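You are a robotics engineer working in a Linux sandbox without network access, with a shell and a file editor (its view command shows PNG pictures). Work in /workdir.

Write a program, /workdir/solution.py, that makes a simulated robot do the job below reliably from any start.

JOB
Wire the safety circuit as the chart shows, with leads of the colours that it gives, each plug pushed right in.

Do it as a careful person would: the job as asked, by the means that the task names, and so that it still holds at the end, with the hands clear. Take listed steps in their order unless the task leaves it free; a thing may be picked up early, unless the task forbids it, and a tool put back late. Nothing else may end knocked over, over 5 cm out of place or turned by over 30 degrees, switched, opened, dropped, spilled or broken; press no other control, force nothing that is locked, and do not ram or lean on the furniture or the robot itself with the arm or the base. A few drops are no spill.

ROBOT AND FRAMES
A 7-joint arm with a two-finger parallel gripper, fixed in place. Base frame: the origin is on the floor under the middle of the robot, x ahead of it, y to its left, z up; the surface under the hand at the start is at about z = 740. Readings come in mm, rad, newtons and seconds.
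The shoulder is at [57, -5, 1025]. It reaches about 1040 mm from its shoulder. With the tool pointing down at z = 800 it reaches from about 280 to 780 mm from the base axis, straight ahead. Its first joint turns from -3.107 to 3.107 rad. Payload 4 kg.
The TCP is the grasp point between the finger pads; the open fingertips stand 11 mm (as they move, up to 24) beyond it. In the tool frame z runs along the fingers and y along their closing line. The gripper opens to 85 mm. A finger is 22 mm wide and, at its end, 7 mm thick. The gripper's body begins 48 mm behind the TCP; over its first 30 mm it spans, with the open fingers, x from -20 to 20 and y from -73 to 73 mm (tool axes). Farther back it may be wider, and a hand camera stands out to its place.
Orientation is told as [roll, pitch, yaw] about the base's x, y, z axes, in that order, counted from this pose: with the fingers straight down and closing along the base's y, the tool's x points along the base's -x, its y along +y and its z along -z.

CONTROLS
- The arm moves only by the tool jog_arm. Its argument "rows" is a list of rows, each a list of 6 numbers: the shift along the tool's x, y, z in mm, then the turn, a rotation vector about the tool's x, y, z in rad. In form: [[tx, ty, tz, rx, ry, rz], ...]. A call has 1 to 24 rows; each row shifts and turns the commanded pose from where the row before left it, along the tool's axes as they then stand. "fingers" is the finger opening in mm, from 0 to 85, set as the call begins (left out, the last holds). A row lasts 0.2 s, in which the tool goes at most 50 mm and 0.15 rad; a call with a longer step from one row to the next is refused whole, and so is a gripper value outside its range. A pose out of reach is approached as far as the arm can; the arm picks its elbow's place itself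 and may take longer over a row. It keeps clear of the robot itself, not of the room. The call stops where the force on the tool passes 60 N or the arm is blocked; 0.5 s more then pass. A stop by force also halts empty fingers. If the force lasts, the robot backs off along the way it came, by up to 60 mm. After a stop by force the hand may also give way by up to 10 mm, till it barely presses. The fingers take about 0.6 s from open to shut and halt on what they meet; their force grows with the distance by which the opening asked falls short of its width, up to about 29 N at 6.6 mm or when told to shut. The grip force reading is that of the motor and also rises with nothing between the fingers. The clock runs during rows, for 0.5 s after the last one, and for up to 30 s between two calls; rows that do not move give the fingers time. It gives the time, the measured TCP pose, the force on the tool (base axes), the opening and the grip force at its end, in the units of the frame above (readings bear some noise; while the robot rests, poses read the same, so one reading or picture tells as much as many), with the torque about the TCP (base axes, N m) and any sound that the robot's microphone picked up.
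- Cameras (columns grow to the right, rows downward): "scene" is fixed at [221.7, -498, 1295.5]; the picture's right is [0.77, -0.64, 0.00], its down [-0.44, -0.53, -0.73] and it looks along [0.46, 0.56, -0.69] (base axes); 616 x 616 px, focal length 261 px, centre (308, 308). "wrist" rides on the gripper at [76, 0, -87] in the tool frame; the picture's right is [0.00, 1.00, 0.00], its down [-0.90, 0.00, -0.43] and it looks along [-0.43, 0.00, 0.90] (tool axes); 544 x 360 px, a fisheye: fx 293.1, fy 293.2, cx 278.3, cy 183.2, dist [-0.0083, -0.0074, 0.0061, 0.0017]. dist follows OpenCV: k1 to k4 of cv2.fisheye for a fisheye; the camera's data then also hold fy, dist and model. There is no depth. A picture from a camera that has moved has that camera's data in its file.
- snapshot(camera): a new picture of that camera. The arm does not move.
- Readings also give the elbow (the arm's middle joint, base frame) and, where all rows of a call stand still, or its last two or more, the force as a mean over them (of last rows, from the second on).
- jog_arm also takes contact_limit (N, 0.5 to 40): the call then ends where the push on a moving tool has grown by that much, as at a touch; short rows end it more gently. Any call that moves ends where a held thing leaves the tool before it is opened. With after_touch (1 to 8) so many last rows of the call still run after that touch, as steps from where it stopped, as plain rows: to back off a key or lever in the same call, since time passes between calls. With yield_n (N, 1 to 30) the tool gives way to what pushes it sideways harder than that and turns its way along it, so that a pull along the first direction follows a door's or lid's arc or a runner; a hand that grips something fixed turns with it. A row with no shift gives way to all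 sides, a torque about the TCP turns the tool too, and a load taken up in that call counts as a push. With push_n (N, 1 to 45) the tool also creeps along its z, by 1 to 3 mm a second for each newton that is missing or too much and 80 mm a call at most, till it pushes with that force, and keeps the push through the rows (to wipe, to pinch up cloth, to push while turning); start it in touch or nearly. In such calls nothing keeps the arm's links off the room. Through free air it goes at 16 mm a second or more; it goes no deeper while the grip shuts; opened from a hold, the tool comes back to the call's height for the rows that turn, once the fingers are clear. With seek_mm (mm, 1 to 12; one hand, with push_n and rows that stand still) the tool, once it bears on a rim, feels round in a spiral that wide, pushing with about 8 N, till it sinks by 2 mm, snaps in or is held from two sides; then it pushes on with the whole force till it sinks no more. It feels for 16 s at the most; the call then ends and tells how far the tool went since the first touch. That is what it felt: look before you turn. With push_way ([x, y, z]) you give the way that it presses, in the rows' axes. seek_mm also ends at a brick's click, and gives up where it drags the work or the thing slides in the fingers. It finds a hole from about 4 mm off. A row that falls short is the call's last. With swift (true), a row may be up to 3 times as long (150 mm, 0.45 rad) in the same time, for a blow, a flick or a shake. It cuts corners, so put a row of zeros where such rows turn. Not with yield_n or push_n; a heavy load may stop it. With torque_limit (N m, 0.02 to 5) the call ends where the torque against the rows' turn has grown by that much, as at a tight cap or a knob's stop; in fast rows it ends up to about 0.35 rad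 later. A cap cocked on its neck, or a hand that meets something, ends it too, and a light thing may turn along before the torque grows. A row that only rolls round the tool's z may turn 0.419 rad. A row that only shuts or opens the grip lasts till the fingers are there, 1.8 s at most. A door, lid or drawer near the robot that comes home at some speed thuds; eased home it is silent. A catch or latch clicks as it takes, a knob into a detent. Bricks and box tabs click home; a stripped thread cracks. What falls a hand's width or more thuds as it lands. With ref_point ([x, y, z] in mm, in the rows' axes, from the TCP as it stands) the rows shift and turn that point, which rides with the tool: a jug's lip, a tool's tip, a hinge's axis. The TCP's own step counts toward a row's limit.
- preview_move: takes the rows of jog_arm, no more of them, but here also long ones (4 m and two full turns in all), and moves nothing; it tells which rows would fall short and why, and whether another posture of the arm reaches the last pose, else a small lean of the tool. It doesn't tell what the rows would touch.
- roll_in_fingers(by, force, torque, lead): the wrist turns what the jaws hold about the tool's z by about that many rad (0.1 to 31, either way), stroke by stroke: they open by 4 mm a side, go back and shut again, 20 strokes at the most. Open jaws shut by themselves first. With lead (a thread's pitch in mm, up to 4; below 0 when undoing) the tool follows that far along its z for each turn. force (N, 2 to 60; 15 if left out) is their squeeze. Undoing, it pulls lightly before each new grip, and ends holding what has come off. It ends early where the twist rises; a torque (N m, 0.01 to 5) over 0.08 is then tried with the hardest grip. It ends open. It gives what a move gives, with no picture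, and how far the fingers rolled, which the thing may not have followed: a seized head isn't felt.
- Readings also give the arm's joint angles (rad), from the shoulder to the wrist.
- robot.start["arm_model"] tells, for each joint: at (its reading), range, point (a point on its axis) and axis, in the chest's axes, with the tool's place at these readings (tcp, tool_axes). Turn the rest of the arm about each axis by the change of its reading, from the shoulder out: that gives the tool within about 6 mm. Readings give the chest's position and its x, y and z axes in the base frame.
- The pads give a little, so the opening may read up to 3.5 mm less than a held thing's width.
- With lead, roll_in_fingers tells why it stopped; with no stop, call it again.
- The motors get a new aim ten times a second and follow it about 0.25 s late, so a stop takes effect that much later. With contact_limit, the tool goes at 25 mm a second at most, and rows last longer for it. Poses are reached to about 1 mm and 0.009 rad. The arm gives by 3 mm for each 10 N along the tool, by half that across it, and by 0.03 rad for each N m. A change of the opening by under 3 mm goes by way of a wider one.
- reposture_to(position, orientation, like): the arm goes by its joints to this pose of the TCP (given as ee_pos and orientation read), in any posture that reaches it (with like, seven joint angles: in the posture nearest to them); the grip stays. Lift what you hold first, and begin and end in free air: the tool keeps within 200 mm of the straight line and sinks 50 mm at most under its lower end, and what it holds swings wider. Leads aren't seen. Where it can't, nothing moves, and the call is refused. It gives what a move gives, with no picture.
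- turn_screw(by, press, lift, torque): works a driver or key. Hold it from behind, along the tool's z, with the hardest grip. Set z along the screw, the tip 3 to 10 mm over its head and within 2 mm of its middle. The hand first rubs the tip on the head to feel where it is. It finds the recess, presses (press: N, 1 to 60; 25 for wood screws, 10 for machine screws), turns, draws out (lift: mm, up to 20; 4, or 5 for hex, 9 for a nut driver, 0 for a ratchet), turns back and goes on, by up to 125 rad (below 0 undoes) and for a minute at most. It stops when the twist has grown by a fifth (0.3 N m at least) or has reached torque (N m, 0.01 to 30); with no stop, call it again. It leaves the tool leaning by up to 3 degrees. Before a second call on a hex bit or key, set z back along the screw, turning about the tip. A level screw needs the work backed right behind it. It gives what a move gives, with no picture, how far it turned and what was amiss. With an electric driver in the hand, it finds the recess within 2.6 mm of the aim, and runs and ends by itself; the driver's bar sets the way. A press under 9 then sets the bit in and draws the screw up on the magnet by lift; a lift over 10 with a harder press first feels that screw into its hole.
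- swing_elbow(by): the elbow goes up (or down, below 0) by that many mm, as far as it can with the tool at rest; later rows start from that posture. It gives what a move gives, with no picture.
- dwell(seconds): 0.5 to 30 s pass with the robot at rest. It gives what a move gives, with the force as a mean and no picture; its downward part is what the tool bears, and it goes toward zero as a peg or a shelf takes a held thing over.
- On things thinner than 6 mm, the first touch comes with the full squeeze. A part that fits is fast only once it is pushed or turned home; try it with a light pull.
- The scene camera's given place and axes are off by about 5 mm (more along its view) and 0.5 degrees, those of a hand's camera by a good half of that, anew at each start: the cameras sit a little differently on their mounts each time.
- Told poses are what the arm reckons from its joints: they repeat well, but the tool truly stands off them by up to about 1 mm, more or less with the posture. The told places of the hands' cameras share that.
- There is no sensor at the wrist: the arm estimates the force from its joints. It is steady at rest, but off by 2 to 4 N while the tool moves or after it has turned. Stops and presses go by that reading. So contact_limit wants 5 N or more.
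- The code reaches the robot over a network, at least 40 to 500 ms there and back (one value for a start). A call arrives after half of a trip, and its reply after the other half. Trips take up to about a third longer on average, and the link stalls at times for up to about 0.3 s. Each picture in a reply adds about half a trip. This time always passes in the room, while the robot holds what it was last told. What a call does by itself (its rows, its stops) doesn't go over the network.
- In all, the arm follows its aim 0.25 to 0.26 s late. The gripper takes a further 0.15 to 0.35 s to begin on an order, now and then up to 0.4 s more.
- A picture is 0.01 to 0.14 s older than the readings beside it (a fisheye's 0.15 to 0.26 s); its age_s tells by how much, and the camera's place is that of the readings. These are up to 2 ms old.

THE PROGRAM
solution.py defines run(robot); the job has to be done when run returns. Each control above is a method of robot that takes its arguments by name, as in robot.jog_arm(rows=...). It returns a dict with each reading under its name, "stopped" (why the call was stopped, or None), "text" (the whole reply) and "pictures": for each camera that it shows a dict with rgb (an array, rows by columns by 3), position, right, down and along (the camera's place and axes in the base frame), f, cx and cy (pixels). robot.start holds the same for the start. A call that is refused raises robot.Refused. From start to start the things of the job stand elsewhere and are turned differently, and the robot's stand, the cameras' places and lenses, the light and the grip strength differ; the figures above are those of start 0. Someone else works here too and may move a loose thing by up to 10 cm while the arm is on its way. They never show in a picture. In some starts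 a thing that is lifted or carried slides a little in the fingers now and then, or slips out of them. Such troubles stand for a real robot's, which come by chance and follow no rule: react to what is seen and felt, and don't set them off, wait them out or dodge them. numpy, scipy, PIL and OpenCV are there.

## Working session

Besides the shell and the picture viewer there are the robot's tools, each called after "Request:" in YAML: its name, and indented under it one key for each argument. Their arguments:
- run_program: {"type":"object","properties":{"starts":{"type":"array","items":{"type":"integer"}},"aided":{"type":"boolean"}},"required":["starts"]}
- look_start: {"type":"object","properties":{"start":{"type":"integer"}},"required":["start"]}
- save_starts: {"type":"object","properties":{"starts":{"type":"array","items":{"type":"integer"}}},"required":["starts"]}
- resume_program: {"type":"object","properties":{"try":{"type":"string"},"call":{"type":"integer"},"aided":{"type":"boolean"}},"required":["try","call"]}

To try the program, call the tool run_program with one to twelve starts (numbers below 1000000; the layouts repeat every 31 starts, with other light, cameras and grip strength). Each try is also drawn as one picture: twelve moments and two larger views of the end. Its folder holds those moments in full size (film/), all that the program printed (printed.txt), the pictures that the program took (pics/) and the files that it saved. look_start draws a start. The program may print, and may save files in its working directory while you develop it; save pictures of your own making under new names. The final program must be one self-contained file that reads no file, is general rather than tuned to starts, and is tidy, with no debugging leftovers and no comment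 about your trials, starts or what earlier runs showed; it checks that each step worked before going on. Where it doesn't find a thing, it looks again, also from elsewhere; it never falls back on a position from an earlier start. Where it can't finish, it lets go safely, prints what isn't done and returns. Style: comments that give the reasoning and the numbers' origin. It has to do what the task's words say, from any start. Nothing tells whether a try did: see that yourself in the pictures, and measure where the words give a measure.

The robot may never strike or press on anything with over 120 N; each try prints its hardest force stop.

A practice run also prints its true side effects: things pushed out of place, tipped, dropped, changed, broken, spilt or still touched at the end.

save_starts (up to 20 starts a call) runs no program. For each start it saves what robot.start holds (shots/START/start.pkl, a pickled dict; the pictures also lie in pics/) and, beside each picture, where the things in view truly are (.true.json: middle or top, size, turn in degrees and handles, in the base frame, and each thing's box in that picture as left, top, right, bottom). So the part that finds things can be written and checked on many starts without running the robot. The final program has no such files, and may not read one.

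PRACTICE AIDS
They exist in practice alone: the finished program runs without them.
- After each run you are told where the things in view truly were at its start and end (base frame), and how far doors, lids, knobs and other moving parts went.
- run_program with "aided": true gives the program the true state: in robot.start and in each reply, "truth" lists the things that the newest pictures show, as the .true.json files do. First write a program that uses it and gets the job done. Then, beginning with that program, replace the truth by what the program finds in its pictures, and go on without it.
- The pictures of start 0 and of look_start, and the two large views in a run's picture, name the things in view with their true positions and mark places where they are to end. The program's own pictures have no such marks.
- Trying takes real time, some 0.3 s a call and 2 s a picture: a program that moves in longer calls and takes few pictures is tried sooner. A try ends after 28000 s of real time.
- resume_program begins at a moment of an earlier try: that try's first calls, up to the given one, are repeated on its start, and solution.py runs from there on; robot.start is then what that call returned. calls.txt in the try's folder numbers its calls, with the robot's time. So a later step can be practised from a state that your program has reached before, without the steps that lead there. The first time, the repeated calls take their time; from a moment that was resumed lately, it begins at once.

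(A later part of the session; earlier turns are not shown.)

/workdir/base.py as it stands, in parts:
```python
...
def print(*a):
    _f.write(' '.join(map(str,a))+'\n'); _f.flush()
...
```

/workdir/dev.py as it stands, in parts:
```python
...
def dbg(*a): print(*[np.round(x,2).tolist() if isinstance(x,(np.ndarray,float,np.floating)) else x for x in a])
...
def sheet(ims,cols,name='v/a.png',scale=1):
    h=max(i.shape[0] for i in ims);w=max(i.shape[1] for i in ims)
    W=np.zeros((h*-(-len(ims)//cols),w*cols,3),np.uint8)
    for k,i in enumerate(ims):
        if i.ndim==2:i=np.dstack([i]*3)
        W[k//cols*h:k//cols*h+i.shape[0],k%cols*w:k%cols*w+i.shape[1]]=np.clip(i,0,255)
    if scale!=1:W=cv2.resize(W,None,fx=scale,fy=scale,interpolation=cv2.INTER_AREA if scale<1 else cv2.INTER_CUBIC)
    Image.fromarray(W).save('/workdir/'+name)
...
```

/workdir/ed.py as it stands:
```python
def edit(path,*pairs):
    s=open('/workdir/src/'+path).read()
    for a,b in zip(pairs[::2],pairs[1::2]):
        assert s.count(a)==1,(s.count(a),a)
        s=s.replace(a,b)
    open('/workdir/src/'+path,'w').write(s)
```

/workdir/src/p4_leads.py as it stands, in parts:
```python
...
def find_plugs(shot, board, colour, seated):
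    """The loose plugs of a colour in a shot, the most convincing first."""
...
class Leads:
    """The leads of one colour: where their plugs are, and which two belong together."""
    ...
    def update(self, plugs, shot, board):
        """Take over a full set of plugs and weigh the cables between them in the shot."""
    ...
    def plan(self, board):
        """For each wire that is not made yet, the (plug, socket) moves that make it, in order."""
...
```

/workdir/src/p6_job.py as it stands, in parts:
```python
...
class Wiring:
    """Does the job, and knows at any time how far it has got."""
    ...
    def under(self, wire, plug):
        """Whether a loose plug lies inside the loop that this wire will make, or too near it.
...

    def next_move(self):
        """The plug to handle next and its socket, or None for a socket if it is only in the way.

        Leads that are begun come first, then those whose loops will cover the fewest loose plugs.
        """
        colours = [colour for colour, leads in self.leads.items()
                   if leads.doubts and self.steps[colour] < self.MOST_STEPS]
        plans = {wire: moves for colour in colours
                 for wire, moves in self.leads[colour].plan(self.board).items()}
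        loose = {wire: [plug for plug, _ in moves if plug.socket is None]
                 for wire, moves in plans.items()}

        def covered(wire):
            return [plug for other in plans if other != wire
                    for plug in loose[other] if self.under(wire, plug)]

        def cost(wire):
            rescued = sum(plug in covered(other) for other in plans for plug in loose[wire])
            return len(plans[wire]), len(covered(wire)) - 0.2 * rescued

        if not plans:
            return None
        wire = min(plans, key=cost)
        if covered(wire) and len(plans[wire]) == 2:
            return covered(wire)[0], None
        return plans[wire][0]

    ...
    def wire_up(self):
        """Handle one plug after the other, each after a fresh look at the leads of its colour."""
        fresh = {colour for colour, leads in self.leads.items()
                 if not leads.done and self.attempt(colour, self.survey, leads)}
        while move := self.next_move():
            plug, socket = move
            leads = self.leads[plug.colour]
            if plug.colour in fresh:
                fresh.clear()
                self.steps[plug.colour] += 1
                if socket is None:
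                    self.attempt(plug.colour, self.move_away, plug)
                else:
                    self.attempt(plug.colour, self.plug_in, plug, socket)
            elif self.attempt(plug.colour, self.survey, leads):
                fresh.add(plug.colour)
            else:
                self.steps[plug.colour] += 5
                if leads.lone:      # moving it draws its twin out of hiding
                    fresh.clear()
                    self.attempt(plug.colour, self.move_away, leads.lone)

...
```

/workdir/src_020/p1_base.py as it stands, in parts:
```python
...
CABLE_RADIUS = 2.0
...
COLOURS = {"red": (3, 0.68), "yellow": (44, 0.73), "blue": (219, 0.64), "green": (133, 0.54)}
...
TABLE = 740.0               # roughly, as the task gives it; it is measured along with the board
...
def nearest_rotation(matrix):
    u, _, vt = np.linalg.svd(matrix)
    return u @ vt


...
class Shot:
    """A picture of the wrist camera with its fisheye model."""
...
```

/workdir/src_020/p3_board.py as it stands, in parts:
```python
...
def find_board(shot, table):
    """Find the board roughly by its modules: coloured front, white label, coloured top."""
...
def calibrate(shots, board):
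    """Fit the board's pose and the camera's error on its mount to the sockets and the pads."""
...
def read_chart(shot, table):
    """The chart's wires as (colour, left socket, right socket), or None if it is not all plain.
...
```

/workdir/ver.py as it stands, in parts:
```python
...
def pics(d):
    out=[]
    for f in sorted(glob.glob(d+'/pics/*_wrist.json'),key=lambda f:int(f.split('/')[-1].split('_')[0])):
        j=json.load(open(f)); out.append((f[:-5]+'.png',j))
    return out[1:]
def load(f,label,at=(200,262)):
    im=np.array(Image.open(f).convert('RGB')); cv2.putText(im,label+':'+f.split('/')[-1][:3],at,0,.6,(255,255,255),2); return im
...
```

View /workdir/v/a.png

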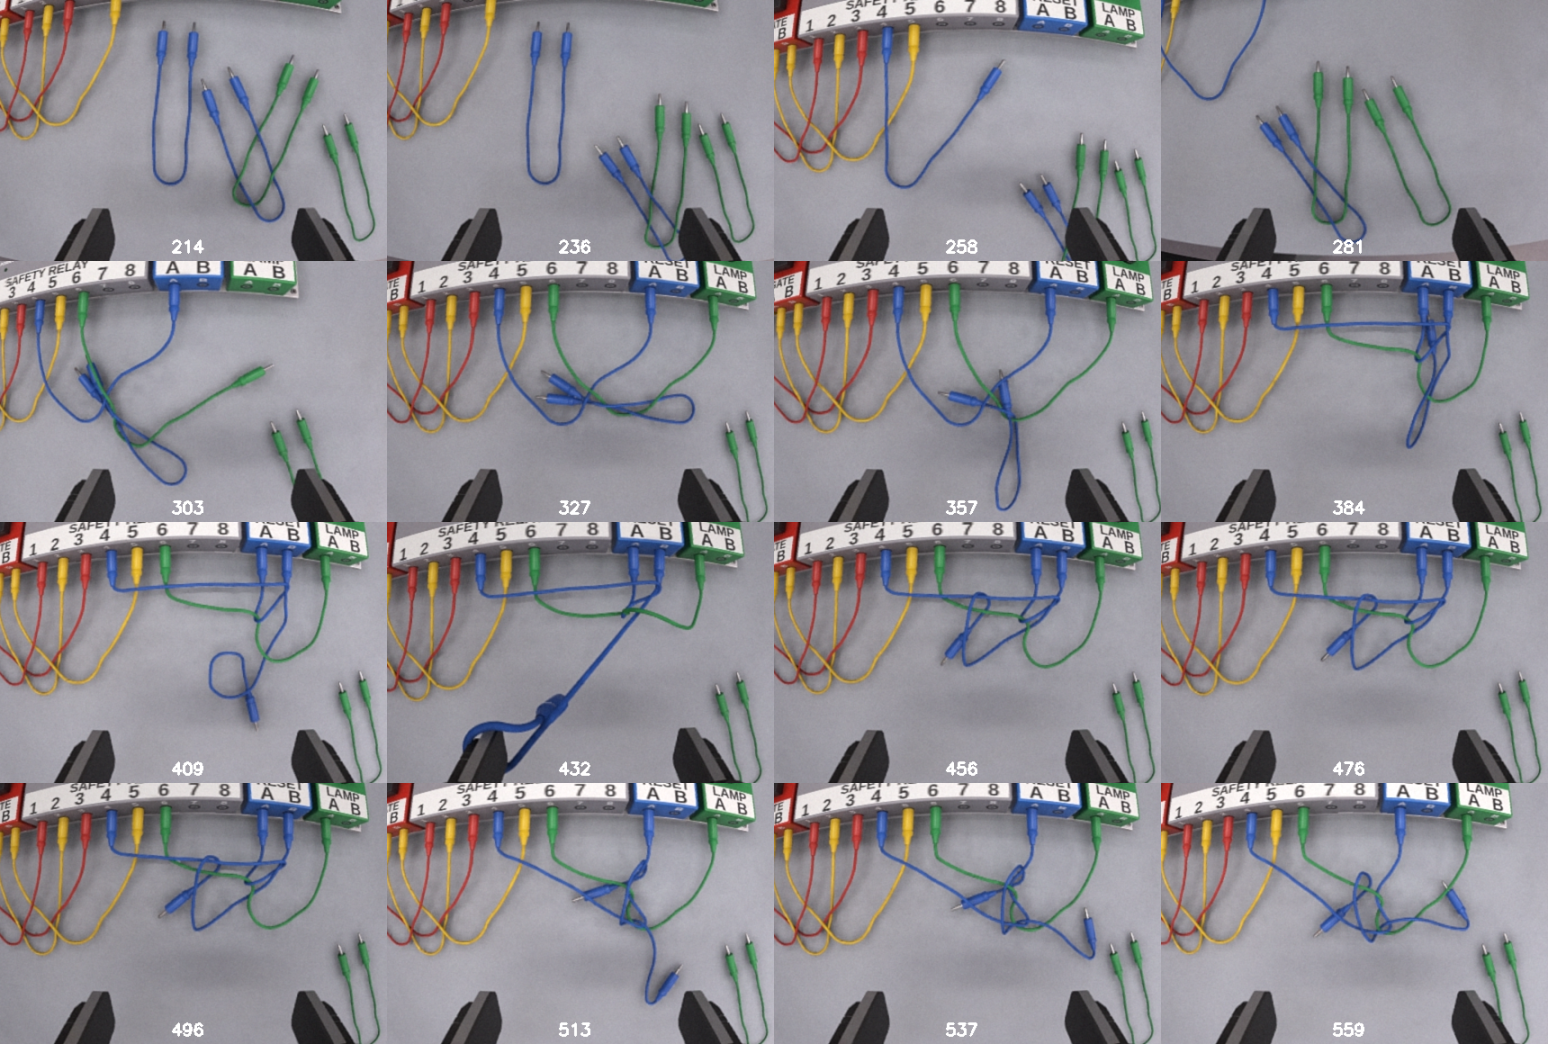

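```bash
cd /workdir && cat ver.py; ls runs/014_start20/pics | head -30 | tr '\n' ' '; for i in $(seq 0 30); do echo -n "$i:"; for d in runs/0{09,10,13,14,15,20,21}_*; do n=${d##*start}; [ $((n%31)) = $i ] && echo -n " ${d#runs/}"; done; echo; done | cut -c1-70
```

```text
# python ver.py PREFIX : sheets of the charts (v/charts.png), the green pairing (v/green.png), final inspections (v/fin.png)
from dev import *
def pics(d):
    out=[]
    for f in sorted(glob.glob(d+'/pics/*_wrist.json'),key=lambda f:int(f.split('/')[-1].split('_')[0])):
        j=json.load(open(f)); out.append((f[:-5]+'.png',j))
    return out[1:]
def load(f,label,at=(200,262)):
    im=np.array(Image.open(f).convert('RGB')); cv2.putText(im,label+':'+f.split('/')[-1][:3],at,0,.6,(255,255,255),2); return im
if __name__=='__main__':
    D=sorted(glob.glob('runs/'+sys.argv[1]+'*'),key=lambda d:int(d.split('start')[1]))
    charts=[];green=[];fin=[]
    for d in D:
        P=pics(d); s=d.split('start')[1]
        c=[(f,j) for f,j in P if j['position'][2]>1100 and j['along'][0]>0.3]
        y0=c[0][1]['position'][1]
        charts.append(load(c[0][0],s)[20:270,110:450])
        g=[(f,j) for f,j in P[8:] if j['position'][2]>1040 and j['position'][1]-y0<-175]
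        green.append(load(g[-2][0],s)[:290,80:470])
        fin+= [load(f,s,(200,200))[40:210,190:370] for f,j in P[-4:]]
    sheet(charts,4,'v/charts.png');sheet(green,4,'v/green.png');sheet(fin,8,'v/fin.png')
000_scene.json 000_scene.png 000_wrist.json 000_wrist.png 004_wrist.json 004_wrist.png 006_wrist.json 006_wrist.png 009_wrist.json 009_wrist.png 011_wrist.json 011_wrist.png 013_wrist.json 013_wrist.png 016_wrist.json 016_wrist.png 018_wrist.json 018_wrist.png 021_wrist.json 021_wrist.png 023_wrist.json 023_wrist.png 026_wrist.json 026_wrist.png 028_wrist.json 028_wrist.png 031_wrist.json 031_wrist.png 033_wrist.json 033_wrist.png 0: 009_start0
1: 009_start1 021_start32
2: 009_start2 013_start64
3: 009_start3 010_start31003
4: 009_start4 015_start500003 015_start861122
5: 009_start5 015_start314159
6: 010_start37
7: 010_start38
8: 010_start39 013_start70
9: 009_start9 010_start3109 021_start40
10: 009_start10
11: 010_start42
12: 010_start43 015_start5871
13: 010_start44
14: 010_start45
15: 010_start46
16: 014_start16 020_start47 021_start78
17: 014_start17
18: 014_start18
19: 014_start19
20: 014_start20 020_start51
21: 014_start21 020_start52 021_start83
22: 014_start22 020_start53 021_start84
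23: 014_start23
24: 014_start24 020_start55
25: 014_start25 015_start1234
26: 015_start26 020_start119 020_start150 020_start57 020_start88 021_
27: 015_start20456 015_start27 020_start58
28: 015_start28
29: 015_start29 015_start77777
30: 015_start30
```

```bash
cd /workdir && cat > t17.py <<'E'
# first surveys of all 31 layouts -> v/layouts.pkl
from ver import *
import dev,multiprocessing
dev.dbg=lambda *a:None
def shot(f,j,err=np.zeros(6)):
    return Shot(dict(j,rgb=np.array(Image.open(f).convert('RGB'))),(np.array(j['position'],float),nearest_rotation([j['right'],j['down'],j['along']])),None,err)
def one(i):
    d=[d for d in sorted(glob.glob('runs/0*')) if d[5:8] in('009','010','014','015') and int(d.split('start')[1])%31==i][0];P=pics(d)
    S=[shot(*p) for p in P[:6]];b,e=calibrate(S,find_board(S[0],TABLE));S=[shot(*p,e) for p in P[6:16]];W=read_chart(S[0],b.table);k=2;L={}
    for c in COLOURS:
        l=L[c]=Leads(c,[(a,z) for x,a,z in W if x==c],[]);n=0
        while n<3:
            f=find_plugs(S[k],b,c,[]);k+=1
            if len(f)>=4:
                l.update(f[:4],S[k-1],b);n+=1
                if l.certainty>8:break
    return b,L,S[1].rgb.astype(np.uint8)
if __name__=='__main__':
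    pickle.dump(multiprocessing.Pool(4).map(one,range(31)),open('v/layouts.pkl','wb'))
E
nproc; time OMP_NUM_THREADS=1 python t17.py && python - <<'E'
from dev import *
A=pickle.load(open('v/layouts.pkl','rb'));ims=[]
for i,(b,L,im) in enumerate(A):
    im=im[45:235,30:530].copy();cv2.putText(im,str(i),(5,20),0,.7,(0,0,0),2);ims.append(im)
sheet(ims,4,scale=.95)
E
```

```text
2multiprocessing.pool.RemoteTraceback: 
"""
Traceback (most recent call last):
  File "/workdir/t17.py", line 9, in one
    S=[shot(*p) for p in P[:6]];b,e=calibrate(S,find_board(S[0],TABLE));S=[shot(*p,e) for p in P[6:16]];W=read_chart(S[0],b.table);k=2;L={}
                                    ~~~~~~~~~^^^^^^^^^^^^^^^^^^^^^^^^^^
  File "/workdir/src/p3_board.py", line 95, in calibrate
    pad_points, pad_pixels, pad_normals = find_pad_edges(shots)
                                          ~~~~~~~~~~~~~~^^^^^^^
  File "/workdir/src/p3_board.py", line 77, in find_pad_edges
    position, axes = shot.tool
    ^^^^^^^^^^^^^^
TypeError: cannot unpack non-iterable NoneType object
"""

The above exception was the direct cause of the following exception:

Traceback (most recent call last):
  File "/workdir/t17.py", line 19, in <module>
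    pickle.dump(multiprocessing.Pool(4).map(one,range(31)),open('v/layouts.pkl','wb'))
                ~~~~~~~~~~~~~~~~~~~~~~~~~~~^^^^^^^^^^^^^^^
TypeError: cannot unpack non-iterable NoneType object

real	0m13.154s
user	0m22.260s
sys	0m2.628s
```

View /workdir/v/a.png

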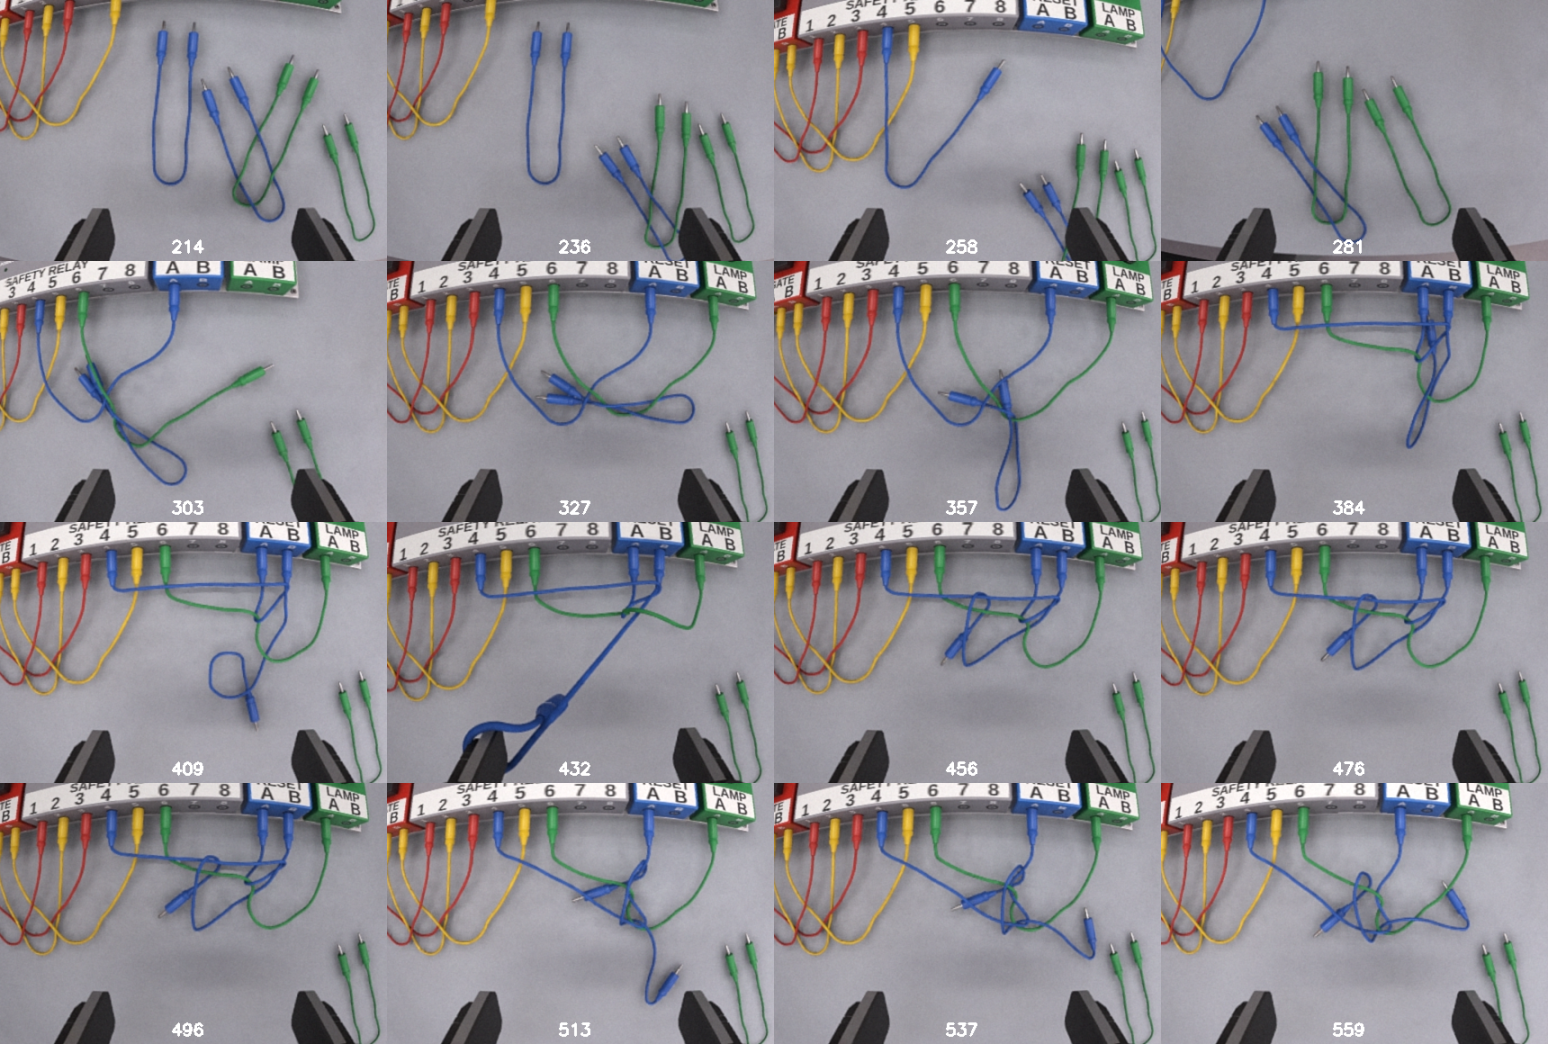

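```bash
cd /workdir && python - <<'E'
s=open('t17.py').read()
s=s.replace("""    return Shot(dict(j,rgb=np.array(Image.open(f).convert('RGB'))),(np.array(j['position'],float),nearest_rotation([j['right'],j['down'],j['along']])),None,err)""",
"""    C=nearest_rotation([j['right'],j['down'],j['along']]);A=C.T@nearest_rotation([[0,1,0],[-.9,0,-.43],[-.43,0,.9]]);p=np.array(j['position'],float)
    return Shot(dict(j,rgb=np.array(Image.open(f).convert('RGB'))),(p,C),(p-A@[76,0,-87],A),err)""")
s=s.replace("Pool(4)","Pool(2)")
open('t17.py','w').write(s)
E
time OMP_NUM_THREADS=1 python t17.py 2>&1 | tail -12 && python - <<'E'
from dev import *
A=pickle.load(open('v/layouts.pkl','rb'));ims=[]
for i,(b,L,im) in enumerate(A):
    im=im[45:235,30:530].copy();cv2.putText(im,str(i),(5,20),0,.7,(0,0,0),2);ims.append(im)
sheet(ims,4,'v/lay.png',scale=.95);print('ok')
E
```

```text
The above exception was the direct cause of the following exception:

Traceback (most recent call last):
  File "/workdir/t17.py", line 20, in <module>
    pickle.dump(multiprocessing.Pool(2).map(one,range(31)),open('v/layouts.pkl','wb'))
                ~~~~~~~~~~~~~~~~~~~~~~~~~~~^^^^^^^^^^^^^^^
TypeError: 'NoneType' object is not iterable
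real	1m50.620s
user	3m17.857s
sys	0m0.946s
Traceback (most recent call last):
  File "<stdin>", line 2, in <module>
FileNotFoundError: [Errno 2] No such file or directory: 'v/layouts.pkl'
```

```bash
cd /workdir && sed -n 1,135p src/p3_board.py | grep -n "def \|return" ; python - <<'E'
s=open('t17.py').read()
s=s.replace("def one(i):","""def one(i):
    try: return one_(i)
    except Exception:
        import traceback;print(i,traceback.format_exc()[-420:])
def one_(i):""")
open('t17.py','w').write(s)
E
time OMP_NUM_THREADS=1 python t17.py 2>&1 | tail -30
```

```text
6:    def __init__(self, origin, yaw):
12:    def point(self, inward, left, height):
13:        return self.origin + inward * self.inward + left * self.left + (height - SOCKET_HEIGHT) * UP
15:    def local(self, points):
18:        return (points - self.origin) @ axes.T + SOCKET_HEIGHT * UP
21:def find_board(shot, table):
43:    return best if best_score > len(MODULE_LEFT) else None
46:def find_sockets(shot, board, search):
66:    return found
69:def find_pad_edges(shots):
86:    return points, found, normals
89:def calibrate(shots, board):
97:        def misfit(x):
107:            return np.concatenate(parts + [pad_weight * off_edge.ravel()])
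113:        return None
114:    return board, guess[:6]
117:def find_chart(shot, table):
125:    def frame(x):
126:        return x[:3], heading(x[3] - np.pi / 2), heading(x[3], x[4])
128:    def pixels(x):
130:        return shot.project(origin + swatches @ [right, up])
4 Traceback (most recent call last):
  File "/workdir/t17.py", line 9, in one
    try: return one_(i)
                ~~~~^^^
  File "/workdir/t17.py", line 16, in one_
    l=L[c]=Leads(c,[(a,z) for x,a,z in W if x==c],[]);n=0
                                       ^
TypeError: 'NoneType' object is not iterable

real	1m57.359s
user	3m50.419s
sys	0m0.903s
```

```bash
cd /workdir && sed -n 117,189p src/p3_board.py; grep -n "CHART\|CAL" runs/009_start4/log.txt | cut -c1-200; python - <<'E'
from t17 import *
d='runs/009_start4';P=pics(d)
S=[shot(*p) for p in P[:6]];b,e=calibrate(S,find_board(S[0],TABLE));print(b.origin,e)
for p in P[5:9]:
    s=shot(*p,e);print(p[0],p[1]['position'],read_chart(s,b.table) is not None)
E
```

```text
def find_chart(shot, table):
    """The chart's frame (origin, right, up), from the eight colour swatches of its list.

    They stand in two columns 205.4 apart and four rows 28.55 apart, the lowest 27 over the table,
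    on a card that leans back by 30 degrees. The origin is the lower left swatch.
    """
    swatches = np.array(list(itertools.product((0, 205.4), 28.55 * np.arange(4))))

    def frame(x):
        return x[:3], heading(x[3] - np.pi / 2), heading(x[3], x[4])

    def pixels(x):
        origin, right, up = frame(x)
        return shot.project(origin + swatches @ [right, up])

    blobs = []
    for cover in shot.cover.values():
        _, _, stats, middles = cv2.connectedComponentsWithStats((cover > 0.6).astype(np.uint8))
        area, box = stats[:, 4], stats[:, 2] * stats[:, 3]
        blobs += list(middles[(area > 25) & (area < 900) & (area > 0.5 * box)])
    if len(blobs) < len(swatches):
        return None
    blobs, slope = np.array(blobs), np.pi / 3
    tree = cKDTree(blobs)
    guesses = []
    for left, right in itertools.permutations(shot.on_level(blobs, table + 27), 2):
        if abs(np.linalg.norm(right - left) - swatches[-1, 0]) < 12:
            guesses.append(np.r_[left, bearing(right - left) + np.pi / 2, slope])
    if not guesses:
        return None
    guess = min(guesses, key=lambda x: tree.query(pixels(x))[0].sum())
    matched = blobs[tree.query(pixels(guess))[1]]
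    fit = least_squares(lambda x: np.r_[(pixels(x) - matched).ravel(), (x[4] - slope) / 0.01],
                        guess, x_scale="jac")
    return frame(fit.x) if np.abs(fit.fun).max() < 2 else None


def read_chart(shot, table):
    """The chart's wires as (colour, left socket, right socket), or None if it is not all plain.

    Its diagram shows the socket row at a scale of 0.637. Each wire goes down from one terminal,
    across, and up to the other.
    """
    chart = find_chart(shot, table)
    if chart is None:
        return None
    origin, right, up = chart
    points = grid(origin + 185 * up + 180 * right, -up, np.arange(90), right, np.arange(-200, 201))
    terminals = np.round(200 - 0.637 * SOCKET_LEFT).astype(int)
    candidates = []
    for colour, cover in zip(shot.cover, shot.flatten(shot.cover.values(), points)):
        # The card is cream: only what is more coloured than its surroundings is a line.
        line = cv2.morphologyEx(cover, cv2.MORPH_TOPHAT, np.ones((13, 13)))
        line = cv2.dilate((line > 0.2).astype(np.float32), np.ones((5, 5)))
        legs = np.cumsum(line, axis=0) / np.arange(1, len(line) + 1)[:, None]
        below = np.roll(ndimage.uniform_filter1d(line, 11, axis=0), -10, axis=0)
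        for a, b in itertools.combinations(range(len(terminals)), 2):
            first, last = terminals[a], terminals[b]
            drawn = np.minimum(line[:, first:last].mean(axis=1), legs[:, [first, last]].min(axis=1))
            # A line that runs on past a corner is some other wire's, crossing there.
            runs_on = np.maximum.reduce([below[:, first], below[:, last],
                                         line[:, first - 15:first - 4].mean(axis=1),
                                         line[:, last + 5:last + 16].mean(axis=1)])
            score = (drawn - runs_on)[8:-10].max()
            candidates.append((score, colour, a, b))
    wires, taken = [], set()
    for score, colour, a, b in sorted(candidates, reverse=True):
        if score > 0.6 and not taken & {a, b}:
            wires.append((colour, a, b))
            taken |= {a, b}
    return sorted(wires, key=lambda wire: wire[1]) if len(taken) == len(terminals) else None


8:[13 21] CAL [593.5703918447733, 49.92039554429426, 773.6902493209254, -0.0015854391239054756, -3.767671887886873, -2.2147140269587453, 5.000110036689849, 0.003971634475612905, -0.002198449922821656,
11:[17 28] CHART [('red', 0, 4), ('red', 1, 6), ('yellow', 2, 5), ('yellow', 3, 8), ('blue', 7, 12), ('green', 9, 14), ('blue', 10, 13), ('green', 11, 15)]
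[594.84542702  51.20074555 773.84263332] [-3.28839663e+00 -2.41181217e+00  4.93913881e+00  4.97538088e-03
 -1.96869179e-03  6.34069014e-03]
runs/009_start4/pics/016_wrist.png [504.3, -151.5, 920.2] False
runs/009_start4/pics/018_wrist.png [626.0, 51.0, 1140.0] False
runs/009_start4/pics/021_wrist.png [624.1, -58.4, 1139.8] True
runs/009_start4/pics/023_wrist.png [464.3, 51.4, 1180.2] False
```

```bash
cd /workdir && sed -i "s/%31==i\]\[0\]/%31==i][-(i==4)]/" t17.py && python - <<'E'
from t17 import *
A=pickle.load(open('v/layouts.pkl','rb'));A[4]=one(4);pickle.dump(A,open('v/layouts.pkl','wb'));ims=[]
for i,(b,L,im) in enumerate(A):
    im=im[45:245,40:520].copy();cv2.putText(im,str(i),(5,20),0,.7,(0,0,0),2);ims.append(im)
sheet(ims,4,'v/lay.png',scale=.95);print('ok')
E
```

```text
ok
```

View /workdir/v/lay.png

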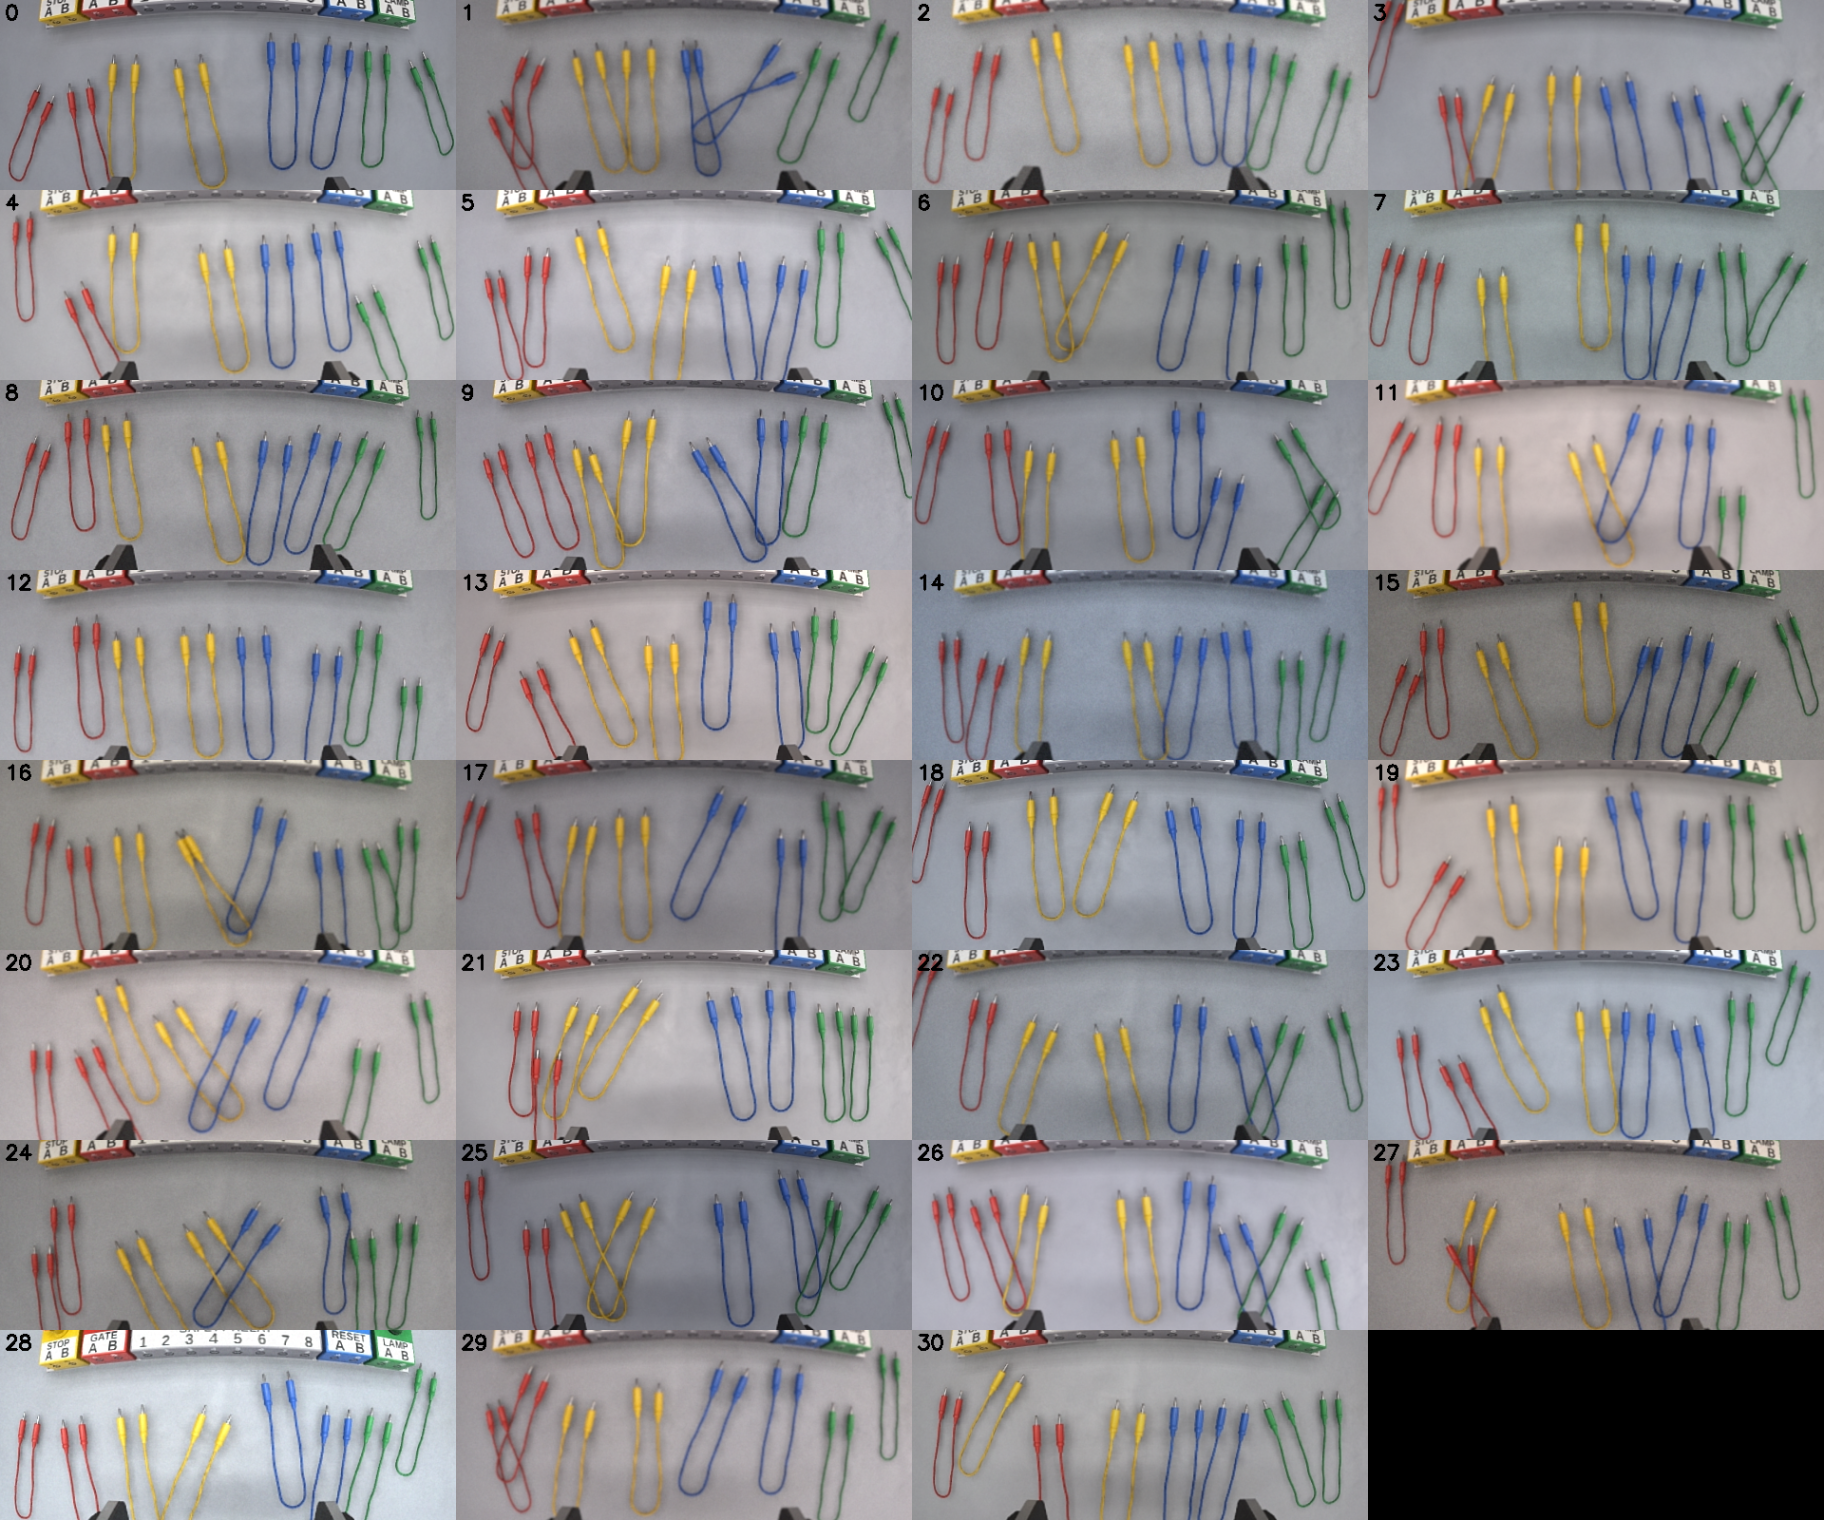

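```bash
cd /workdir && cat > t18.py <<'E'
from dev import *
import copy
def crossings(a,b):
    def straddles(p,q):
        side=np.cross(np.diff(p,axis=0)[:,None],q-p[:-1,None])[...,2]
        return side[:,:-1]*side[:,1:]<0
    return int(np.sum(straddles(a,b)&straddles(b,a).T))
A=pickle.load(open('v/layouts.pkl','rb'))
for i,(b,L,im) in enumerate(A):
    w=Wiring.__new__(Wiring);w.board=b
    plans={k:v for l in L.values() for k,v in l.plan(b).items()};name={}
    for c,l in L.items():
        for n,k in enumerate(sorted(l.wires,key=lambda k:-sum(p.middle[1] for p,_ in plans[k]))): name[k]=c[0]+str(n+1)
    X={(k,m):crossings(plans[k][0][0].cable,plans[m][0][0].cable) for k,m in itertools.combinations(plans,2)};X={k:v for k,v in X.items() if v}
    woven={k for km,v in X.items() for k in km if v>=int(sys.argv[1])};out=[]
    for W in (0,2.5):
        P=dict(plans);away=set();seq=[]
        cov=lambda k:[(o,p) for o in P if o!=k and o not in away for p,_ in P[o] if w.under(k,p)]
        while P:
            k=min(P,key=lambda k:len(cov(k))-.2*sum(o==k for m in P for o,_ in cov(m))-W*(k in woven))
            for o in {o for o,_ in cov(k)}: away.add(o);seq.append('(%s)'%name[o])
            seq.append(name[k]);del P[k]
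        out.append(' '.join(seq))
    if X: print(i,{name[k]+name[m]:v for (k,m),v in X.items()},'\n    ',out[0],' | ',out[1] if out[0]!=out[1] else 'same')
E
python t18.py 3
```

```text
1 {'r1r2': 2, 'b1b2': 4} 
     (y2) y1 r2 (g1) b2 b1 r1 y2 g1 g2  |  (g1) b2 b1 (y2) y1 r2 r1 y2 g1 g2
3 {'r2y1': 2, 'g1g2': 4} 
     y1 b2 y2 r2 g1 r1 b1 g2  |  y1 b2 g1 g2 y2 r2 r1 b1
6 {'y1y2': 2} 
     (r2) y1 y2 r1 r2 (b1) b2 g1 b1 g2  |  same
7 {'g1g2': 2} 
     y1 y2 r2 r1 (b1) b2 g1 b1 g2  |  same
9 {'y1y2': 2, 'b1b2': 2} 
     (g1) b2 b1 g1 g2 (r2) (y2) y1 r1 r2 y2  |  same
10 {'g1g2': 2} 
     y1 r2 y2 r1 (b1) b2 g1 b1 g2  |  same
11 {'y2b1': 2} 
     y1 r2 y2 r1 (b1) b2 g1 b1 g2  |  same
14 {'y2b1': 2} 
     y1 (b1) b2 r2 y2 g1 r1 b1 g2  |  same
16 {'y2b1': 2, 'g1g2': 4} 
     y1 b1 b2 g1 y2 r2 r1 g2  |  y1 b1 (b2) g1 g2 y2 r2 r1 b2
17 {'g1g2': 2} 
     (y2) y1 r2 r1 y2 (b1) b2 g1 b1 g2  |  same
20 {'y2b1': 4} 
     b2 g1 b1 (y2) y1 r2 r1 y2 g2  |  b2 b1 (y1) y2 g1 r2 r1 y1 g2
21 {'r2y1': 1} 
     (y2) y1 (b1) b2 g1 y2 b1 g2 (r1) r2 r1  |  same
22 {'b2g1': 4} 
     y1 b1 b2 r2 g1 r1 y2 g2  |  (b1) b2 g1 y1 r2 r1 y2 b1 g2
24 {'y2b1': 4} 
     b2 y1 r2 b1 g1 r1 y2 g2  |  (b2) b1 (y1) y2 g1 r2 r1 y1 b2 g2
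25 {'y1y2': 4, 'b2g1': 2} 
     (y2) y1 r2 r1 y2 (b1) b2 g1 b1 g2  |  (y2) y1 y2 r2 r1 (b1) b2 g1 b1 g2
26 {'r2y1': 2, 'b2g1': 4} 
     y1 r2 y2 r1 (b2) b1 g1 b2 g2  |  (b1) b2 g1 y1 r2 y2 r1 b1 g2
27 {'r2y1': 2, 'b1b2': 2} 
     y1 r2 y2 r1 (b1) b2 g1 b1 g2  |  same
29 {'r1r2': 4} 
     y1 y2 r2 r1 (b1) b2 g1 b1 g2  |  y1 (y2) r2 r1 y2 (b1) b2 g1 b1 g2
```

```bash
cd /workdir && python t18.py 2 | paste - - | cut -c1-150
```

```text
1 {'r1r2': 2, 'b1b2': 4} 	     (y2) y1 r2 (g1) b2 b1 r1 y2 g1 g2  |  (g1) b2 b1 (y2) y1 r2 r1 y2 g1 g2
3 {'r2y1': 2, 'g1g2': 4} 	     y1 b2 y2 r2 g1 r1 b1 g2  |  y1 (y2) r2 b2 g1 g2 r1 y2 b1
6 {'y1y2': 2} 	     (r2) y1 y2 r1 r2 (b1) b2 g1 b1 g2  |  same
7 {'g1g2': 2} 	     y1 y2 r2 r1 (b1) b2 g1 b1 g2  |  y1 y2 r2 r1 (b1) b2 g1 g2 b1
9 {'y1y2': 2, 'b1b2': 2} 	     (g1) b2 b1 g1 g2 (r2) (y2) y1 r1 r2 y2  |  (g1) b2 b1 (r2) (y2) y1 y2 r1 r2 g1 g2
10 {'g1g2': 2} 	     y1 r2 y2 r1 (b1) b2 g1 b1 g2  |  y1 r2 y2 r1 (b1) b2 g1 g2 b1
11 {'y2b1': 2} 	     y1 r2 y2 r1 (b1) b2 g1 b1 g2  |  (y1) y2 (b2) b1 r2 g1 r1 y1 b2 g2
14 {'y2b1': 2} 	     y1 (b1) b2 r2 y2 g1 r1 b1 g2  |  (y1) y2 (b2) b1 r2 g1 r1 y1 b2 g2
16 {'y2b1': 2, 'g1g2': 4} 	     y1 b1 b2 g1 y2 r2 r1 g2  |  b1 (y1) y2 (b2) g1 g2 r2 r1 y1 b2
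17 {'g1g2': 2} 	     (y2) y1 r2 r1 y2 (b1) b2 g1 b1 g2  |  (y2) y1 r2 r1 y2 (b1) b2 g1 g2 b1
20 {'y2b1': 4} 	     b2 g1 b1 (y2) y1 r2 r1 y2 g2  |  b2 b1 (y1) y2 g1 r2 r1 y1 g2
21 {'r2y1': 1} 	     (y2) y1 (b1) b2 g1 y2 b1 g2 (r1) r2 r1  |  same
22 {'b2g1': 4} 	     y1 b1 b2 r2 g1 r1 y2 g2  |  (b1) b2 g1 y1 r2 r1 y2 b1 g2
24 {'y2b1': 4} 	     b2 y1 r2 b1 g1 r1 y2 g2  |  (b2) b1 (y1) y2 g1 r2 r1 y1 b2 g2
25 {'y1y2': 4, 'b2g1': 2} 	     (y2) y1 r2 r1 y2 (b1) b2 g1 b1 g2  |  (y2) y1 y2 (b1) b2 g1 r2 r1 b1 g2
26 {'r2y1': 2, 'b2g1': 4} 	     y1 r2 y2 r1 (b2) b1 g1 b2 g2  |  y1 r2 (b1) b2 g1 y2 r1 b1 g2
27 {'r2y1': 2, 'b1b2': 2} 	     y1 r2 y2 r1 (b1) b2 g1 b1 g2  |  y1 r2 (b1) b2 (y2) b1 g1 r1 y2 g2
29 {'r1r2': 4} 	     y1 y2 r2 r1 (b1) b2 g1 b1 g2  |  y1 (y2) r2 r1 y2 (b1) b2 g1 b1 g2
```

```bash
cd /workdir && cp -r src src_021 && python - <<'E'
from ed import edit
edit('p6_job.py',
'''    def next_move(self):
        """The plug to handle next and its socket, or None for a socket if it is only in the way.

        Leads that are begun come first, then those whose loops will cover the fewest loose plugs.
        """
        colours = [colour for colour, leads in self.leads.items()
                   if leads.doubts and self.steps[colour] < self.MOST_STEPS]
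        plans = {wire: moves for colour in colours
                 for wire, moves in self.leads[colour].plan(self.board).items()}
        loose =''',
'''    def plans(self):
        """For each wire that is still to be made, its moves."""
        return {wire: moves for colour, leads in self.leads.items()
                if leads.doubts and self.steps[colour] < self.MOST_STEPS
                for wire, moves in leads.plan(self.board).items()}

    def crossed_wires(self):
        """The wires whose leads lie across each other on the table."""
        cables = {wire: moves[0][0].cable[:, :2] for wire, moves in self.plans().items()}
        return {wire for wire, other in itertools.permutations(cables, 2)
                if cKDTree(cables[wire]).query(cables[other])[0].min() < 1.5 * CABLE_RADIUS}

    def next_move(self, crossed):
        """The plug to handle next and its socket, or None for a socket if it is only in the way.

        Leads that are begun come first. Crossed ones drag each other along, so they come next,
        while there are few loops to get under; then those that will cover the fewest loose plugs.
        """
        plans = self.plans()
        loose =''',
'''len(covered(wire)) - 0.2 * rescued''','''len(covered(wire)) - 0.2 * rescued - 2.5 * (wire in crossed)''',
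'''        while move := self.next_move():''','''        crossed = self.crossed_wires()
        dbg('CROSSED', crossed)
        while move := self.next_move(crossed):''')
E
./mk.sh
python - <<'E'
from dev import *
A=pickle.load(open('v/layouts.pkl','rb'))
for i,(b,L,im) in enumerate(A):
    w=Wiring.__new__(Wiring);w.board=b;w.leads=L;w.steps=Counter();plans=w.plans();name={}
    for c,l in L.items():
        for n,k in enumerate(sorted(l.wires,key=lambda k:-sum(p.middle[1] for p,_ in plans[k]))): name[k]=c[0]+str(n+1)
    print(i,' '.join(name[k] for k in plans if k in w.crossed_wires()),end=' | ')
E
```

```text
1726 solution.py
0  | 1 r1 r2 b1 b2 | 2  | 3 r2 y1 g1 g2 | 4  | 5  | 6 y1 y2 | 7 g1 g2 | 8  | 9 y1 y2 b1 b2 | 10 g1 g2 | 11 y2 b1 | 12  | 13  | 14 y2 b1 | 15  | 16 y2 b1 g1 g2 | 17 r2 y1 g1 g2 | 18  | 19  | 20 y2 b1 | 21 r1 r2 y1 | 22 b2 g1 | 23  | 24 y2 b1 | 25 y1 y2 b2 g1 | 26 r2 y1 b2 g1 | 27 r2 y1 b1 b2 | 28  | 29 r1 r2 | 30  | 
```

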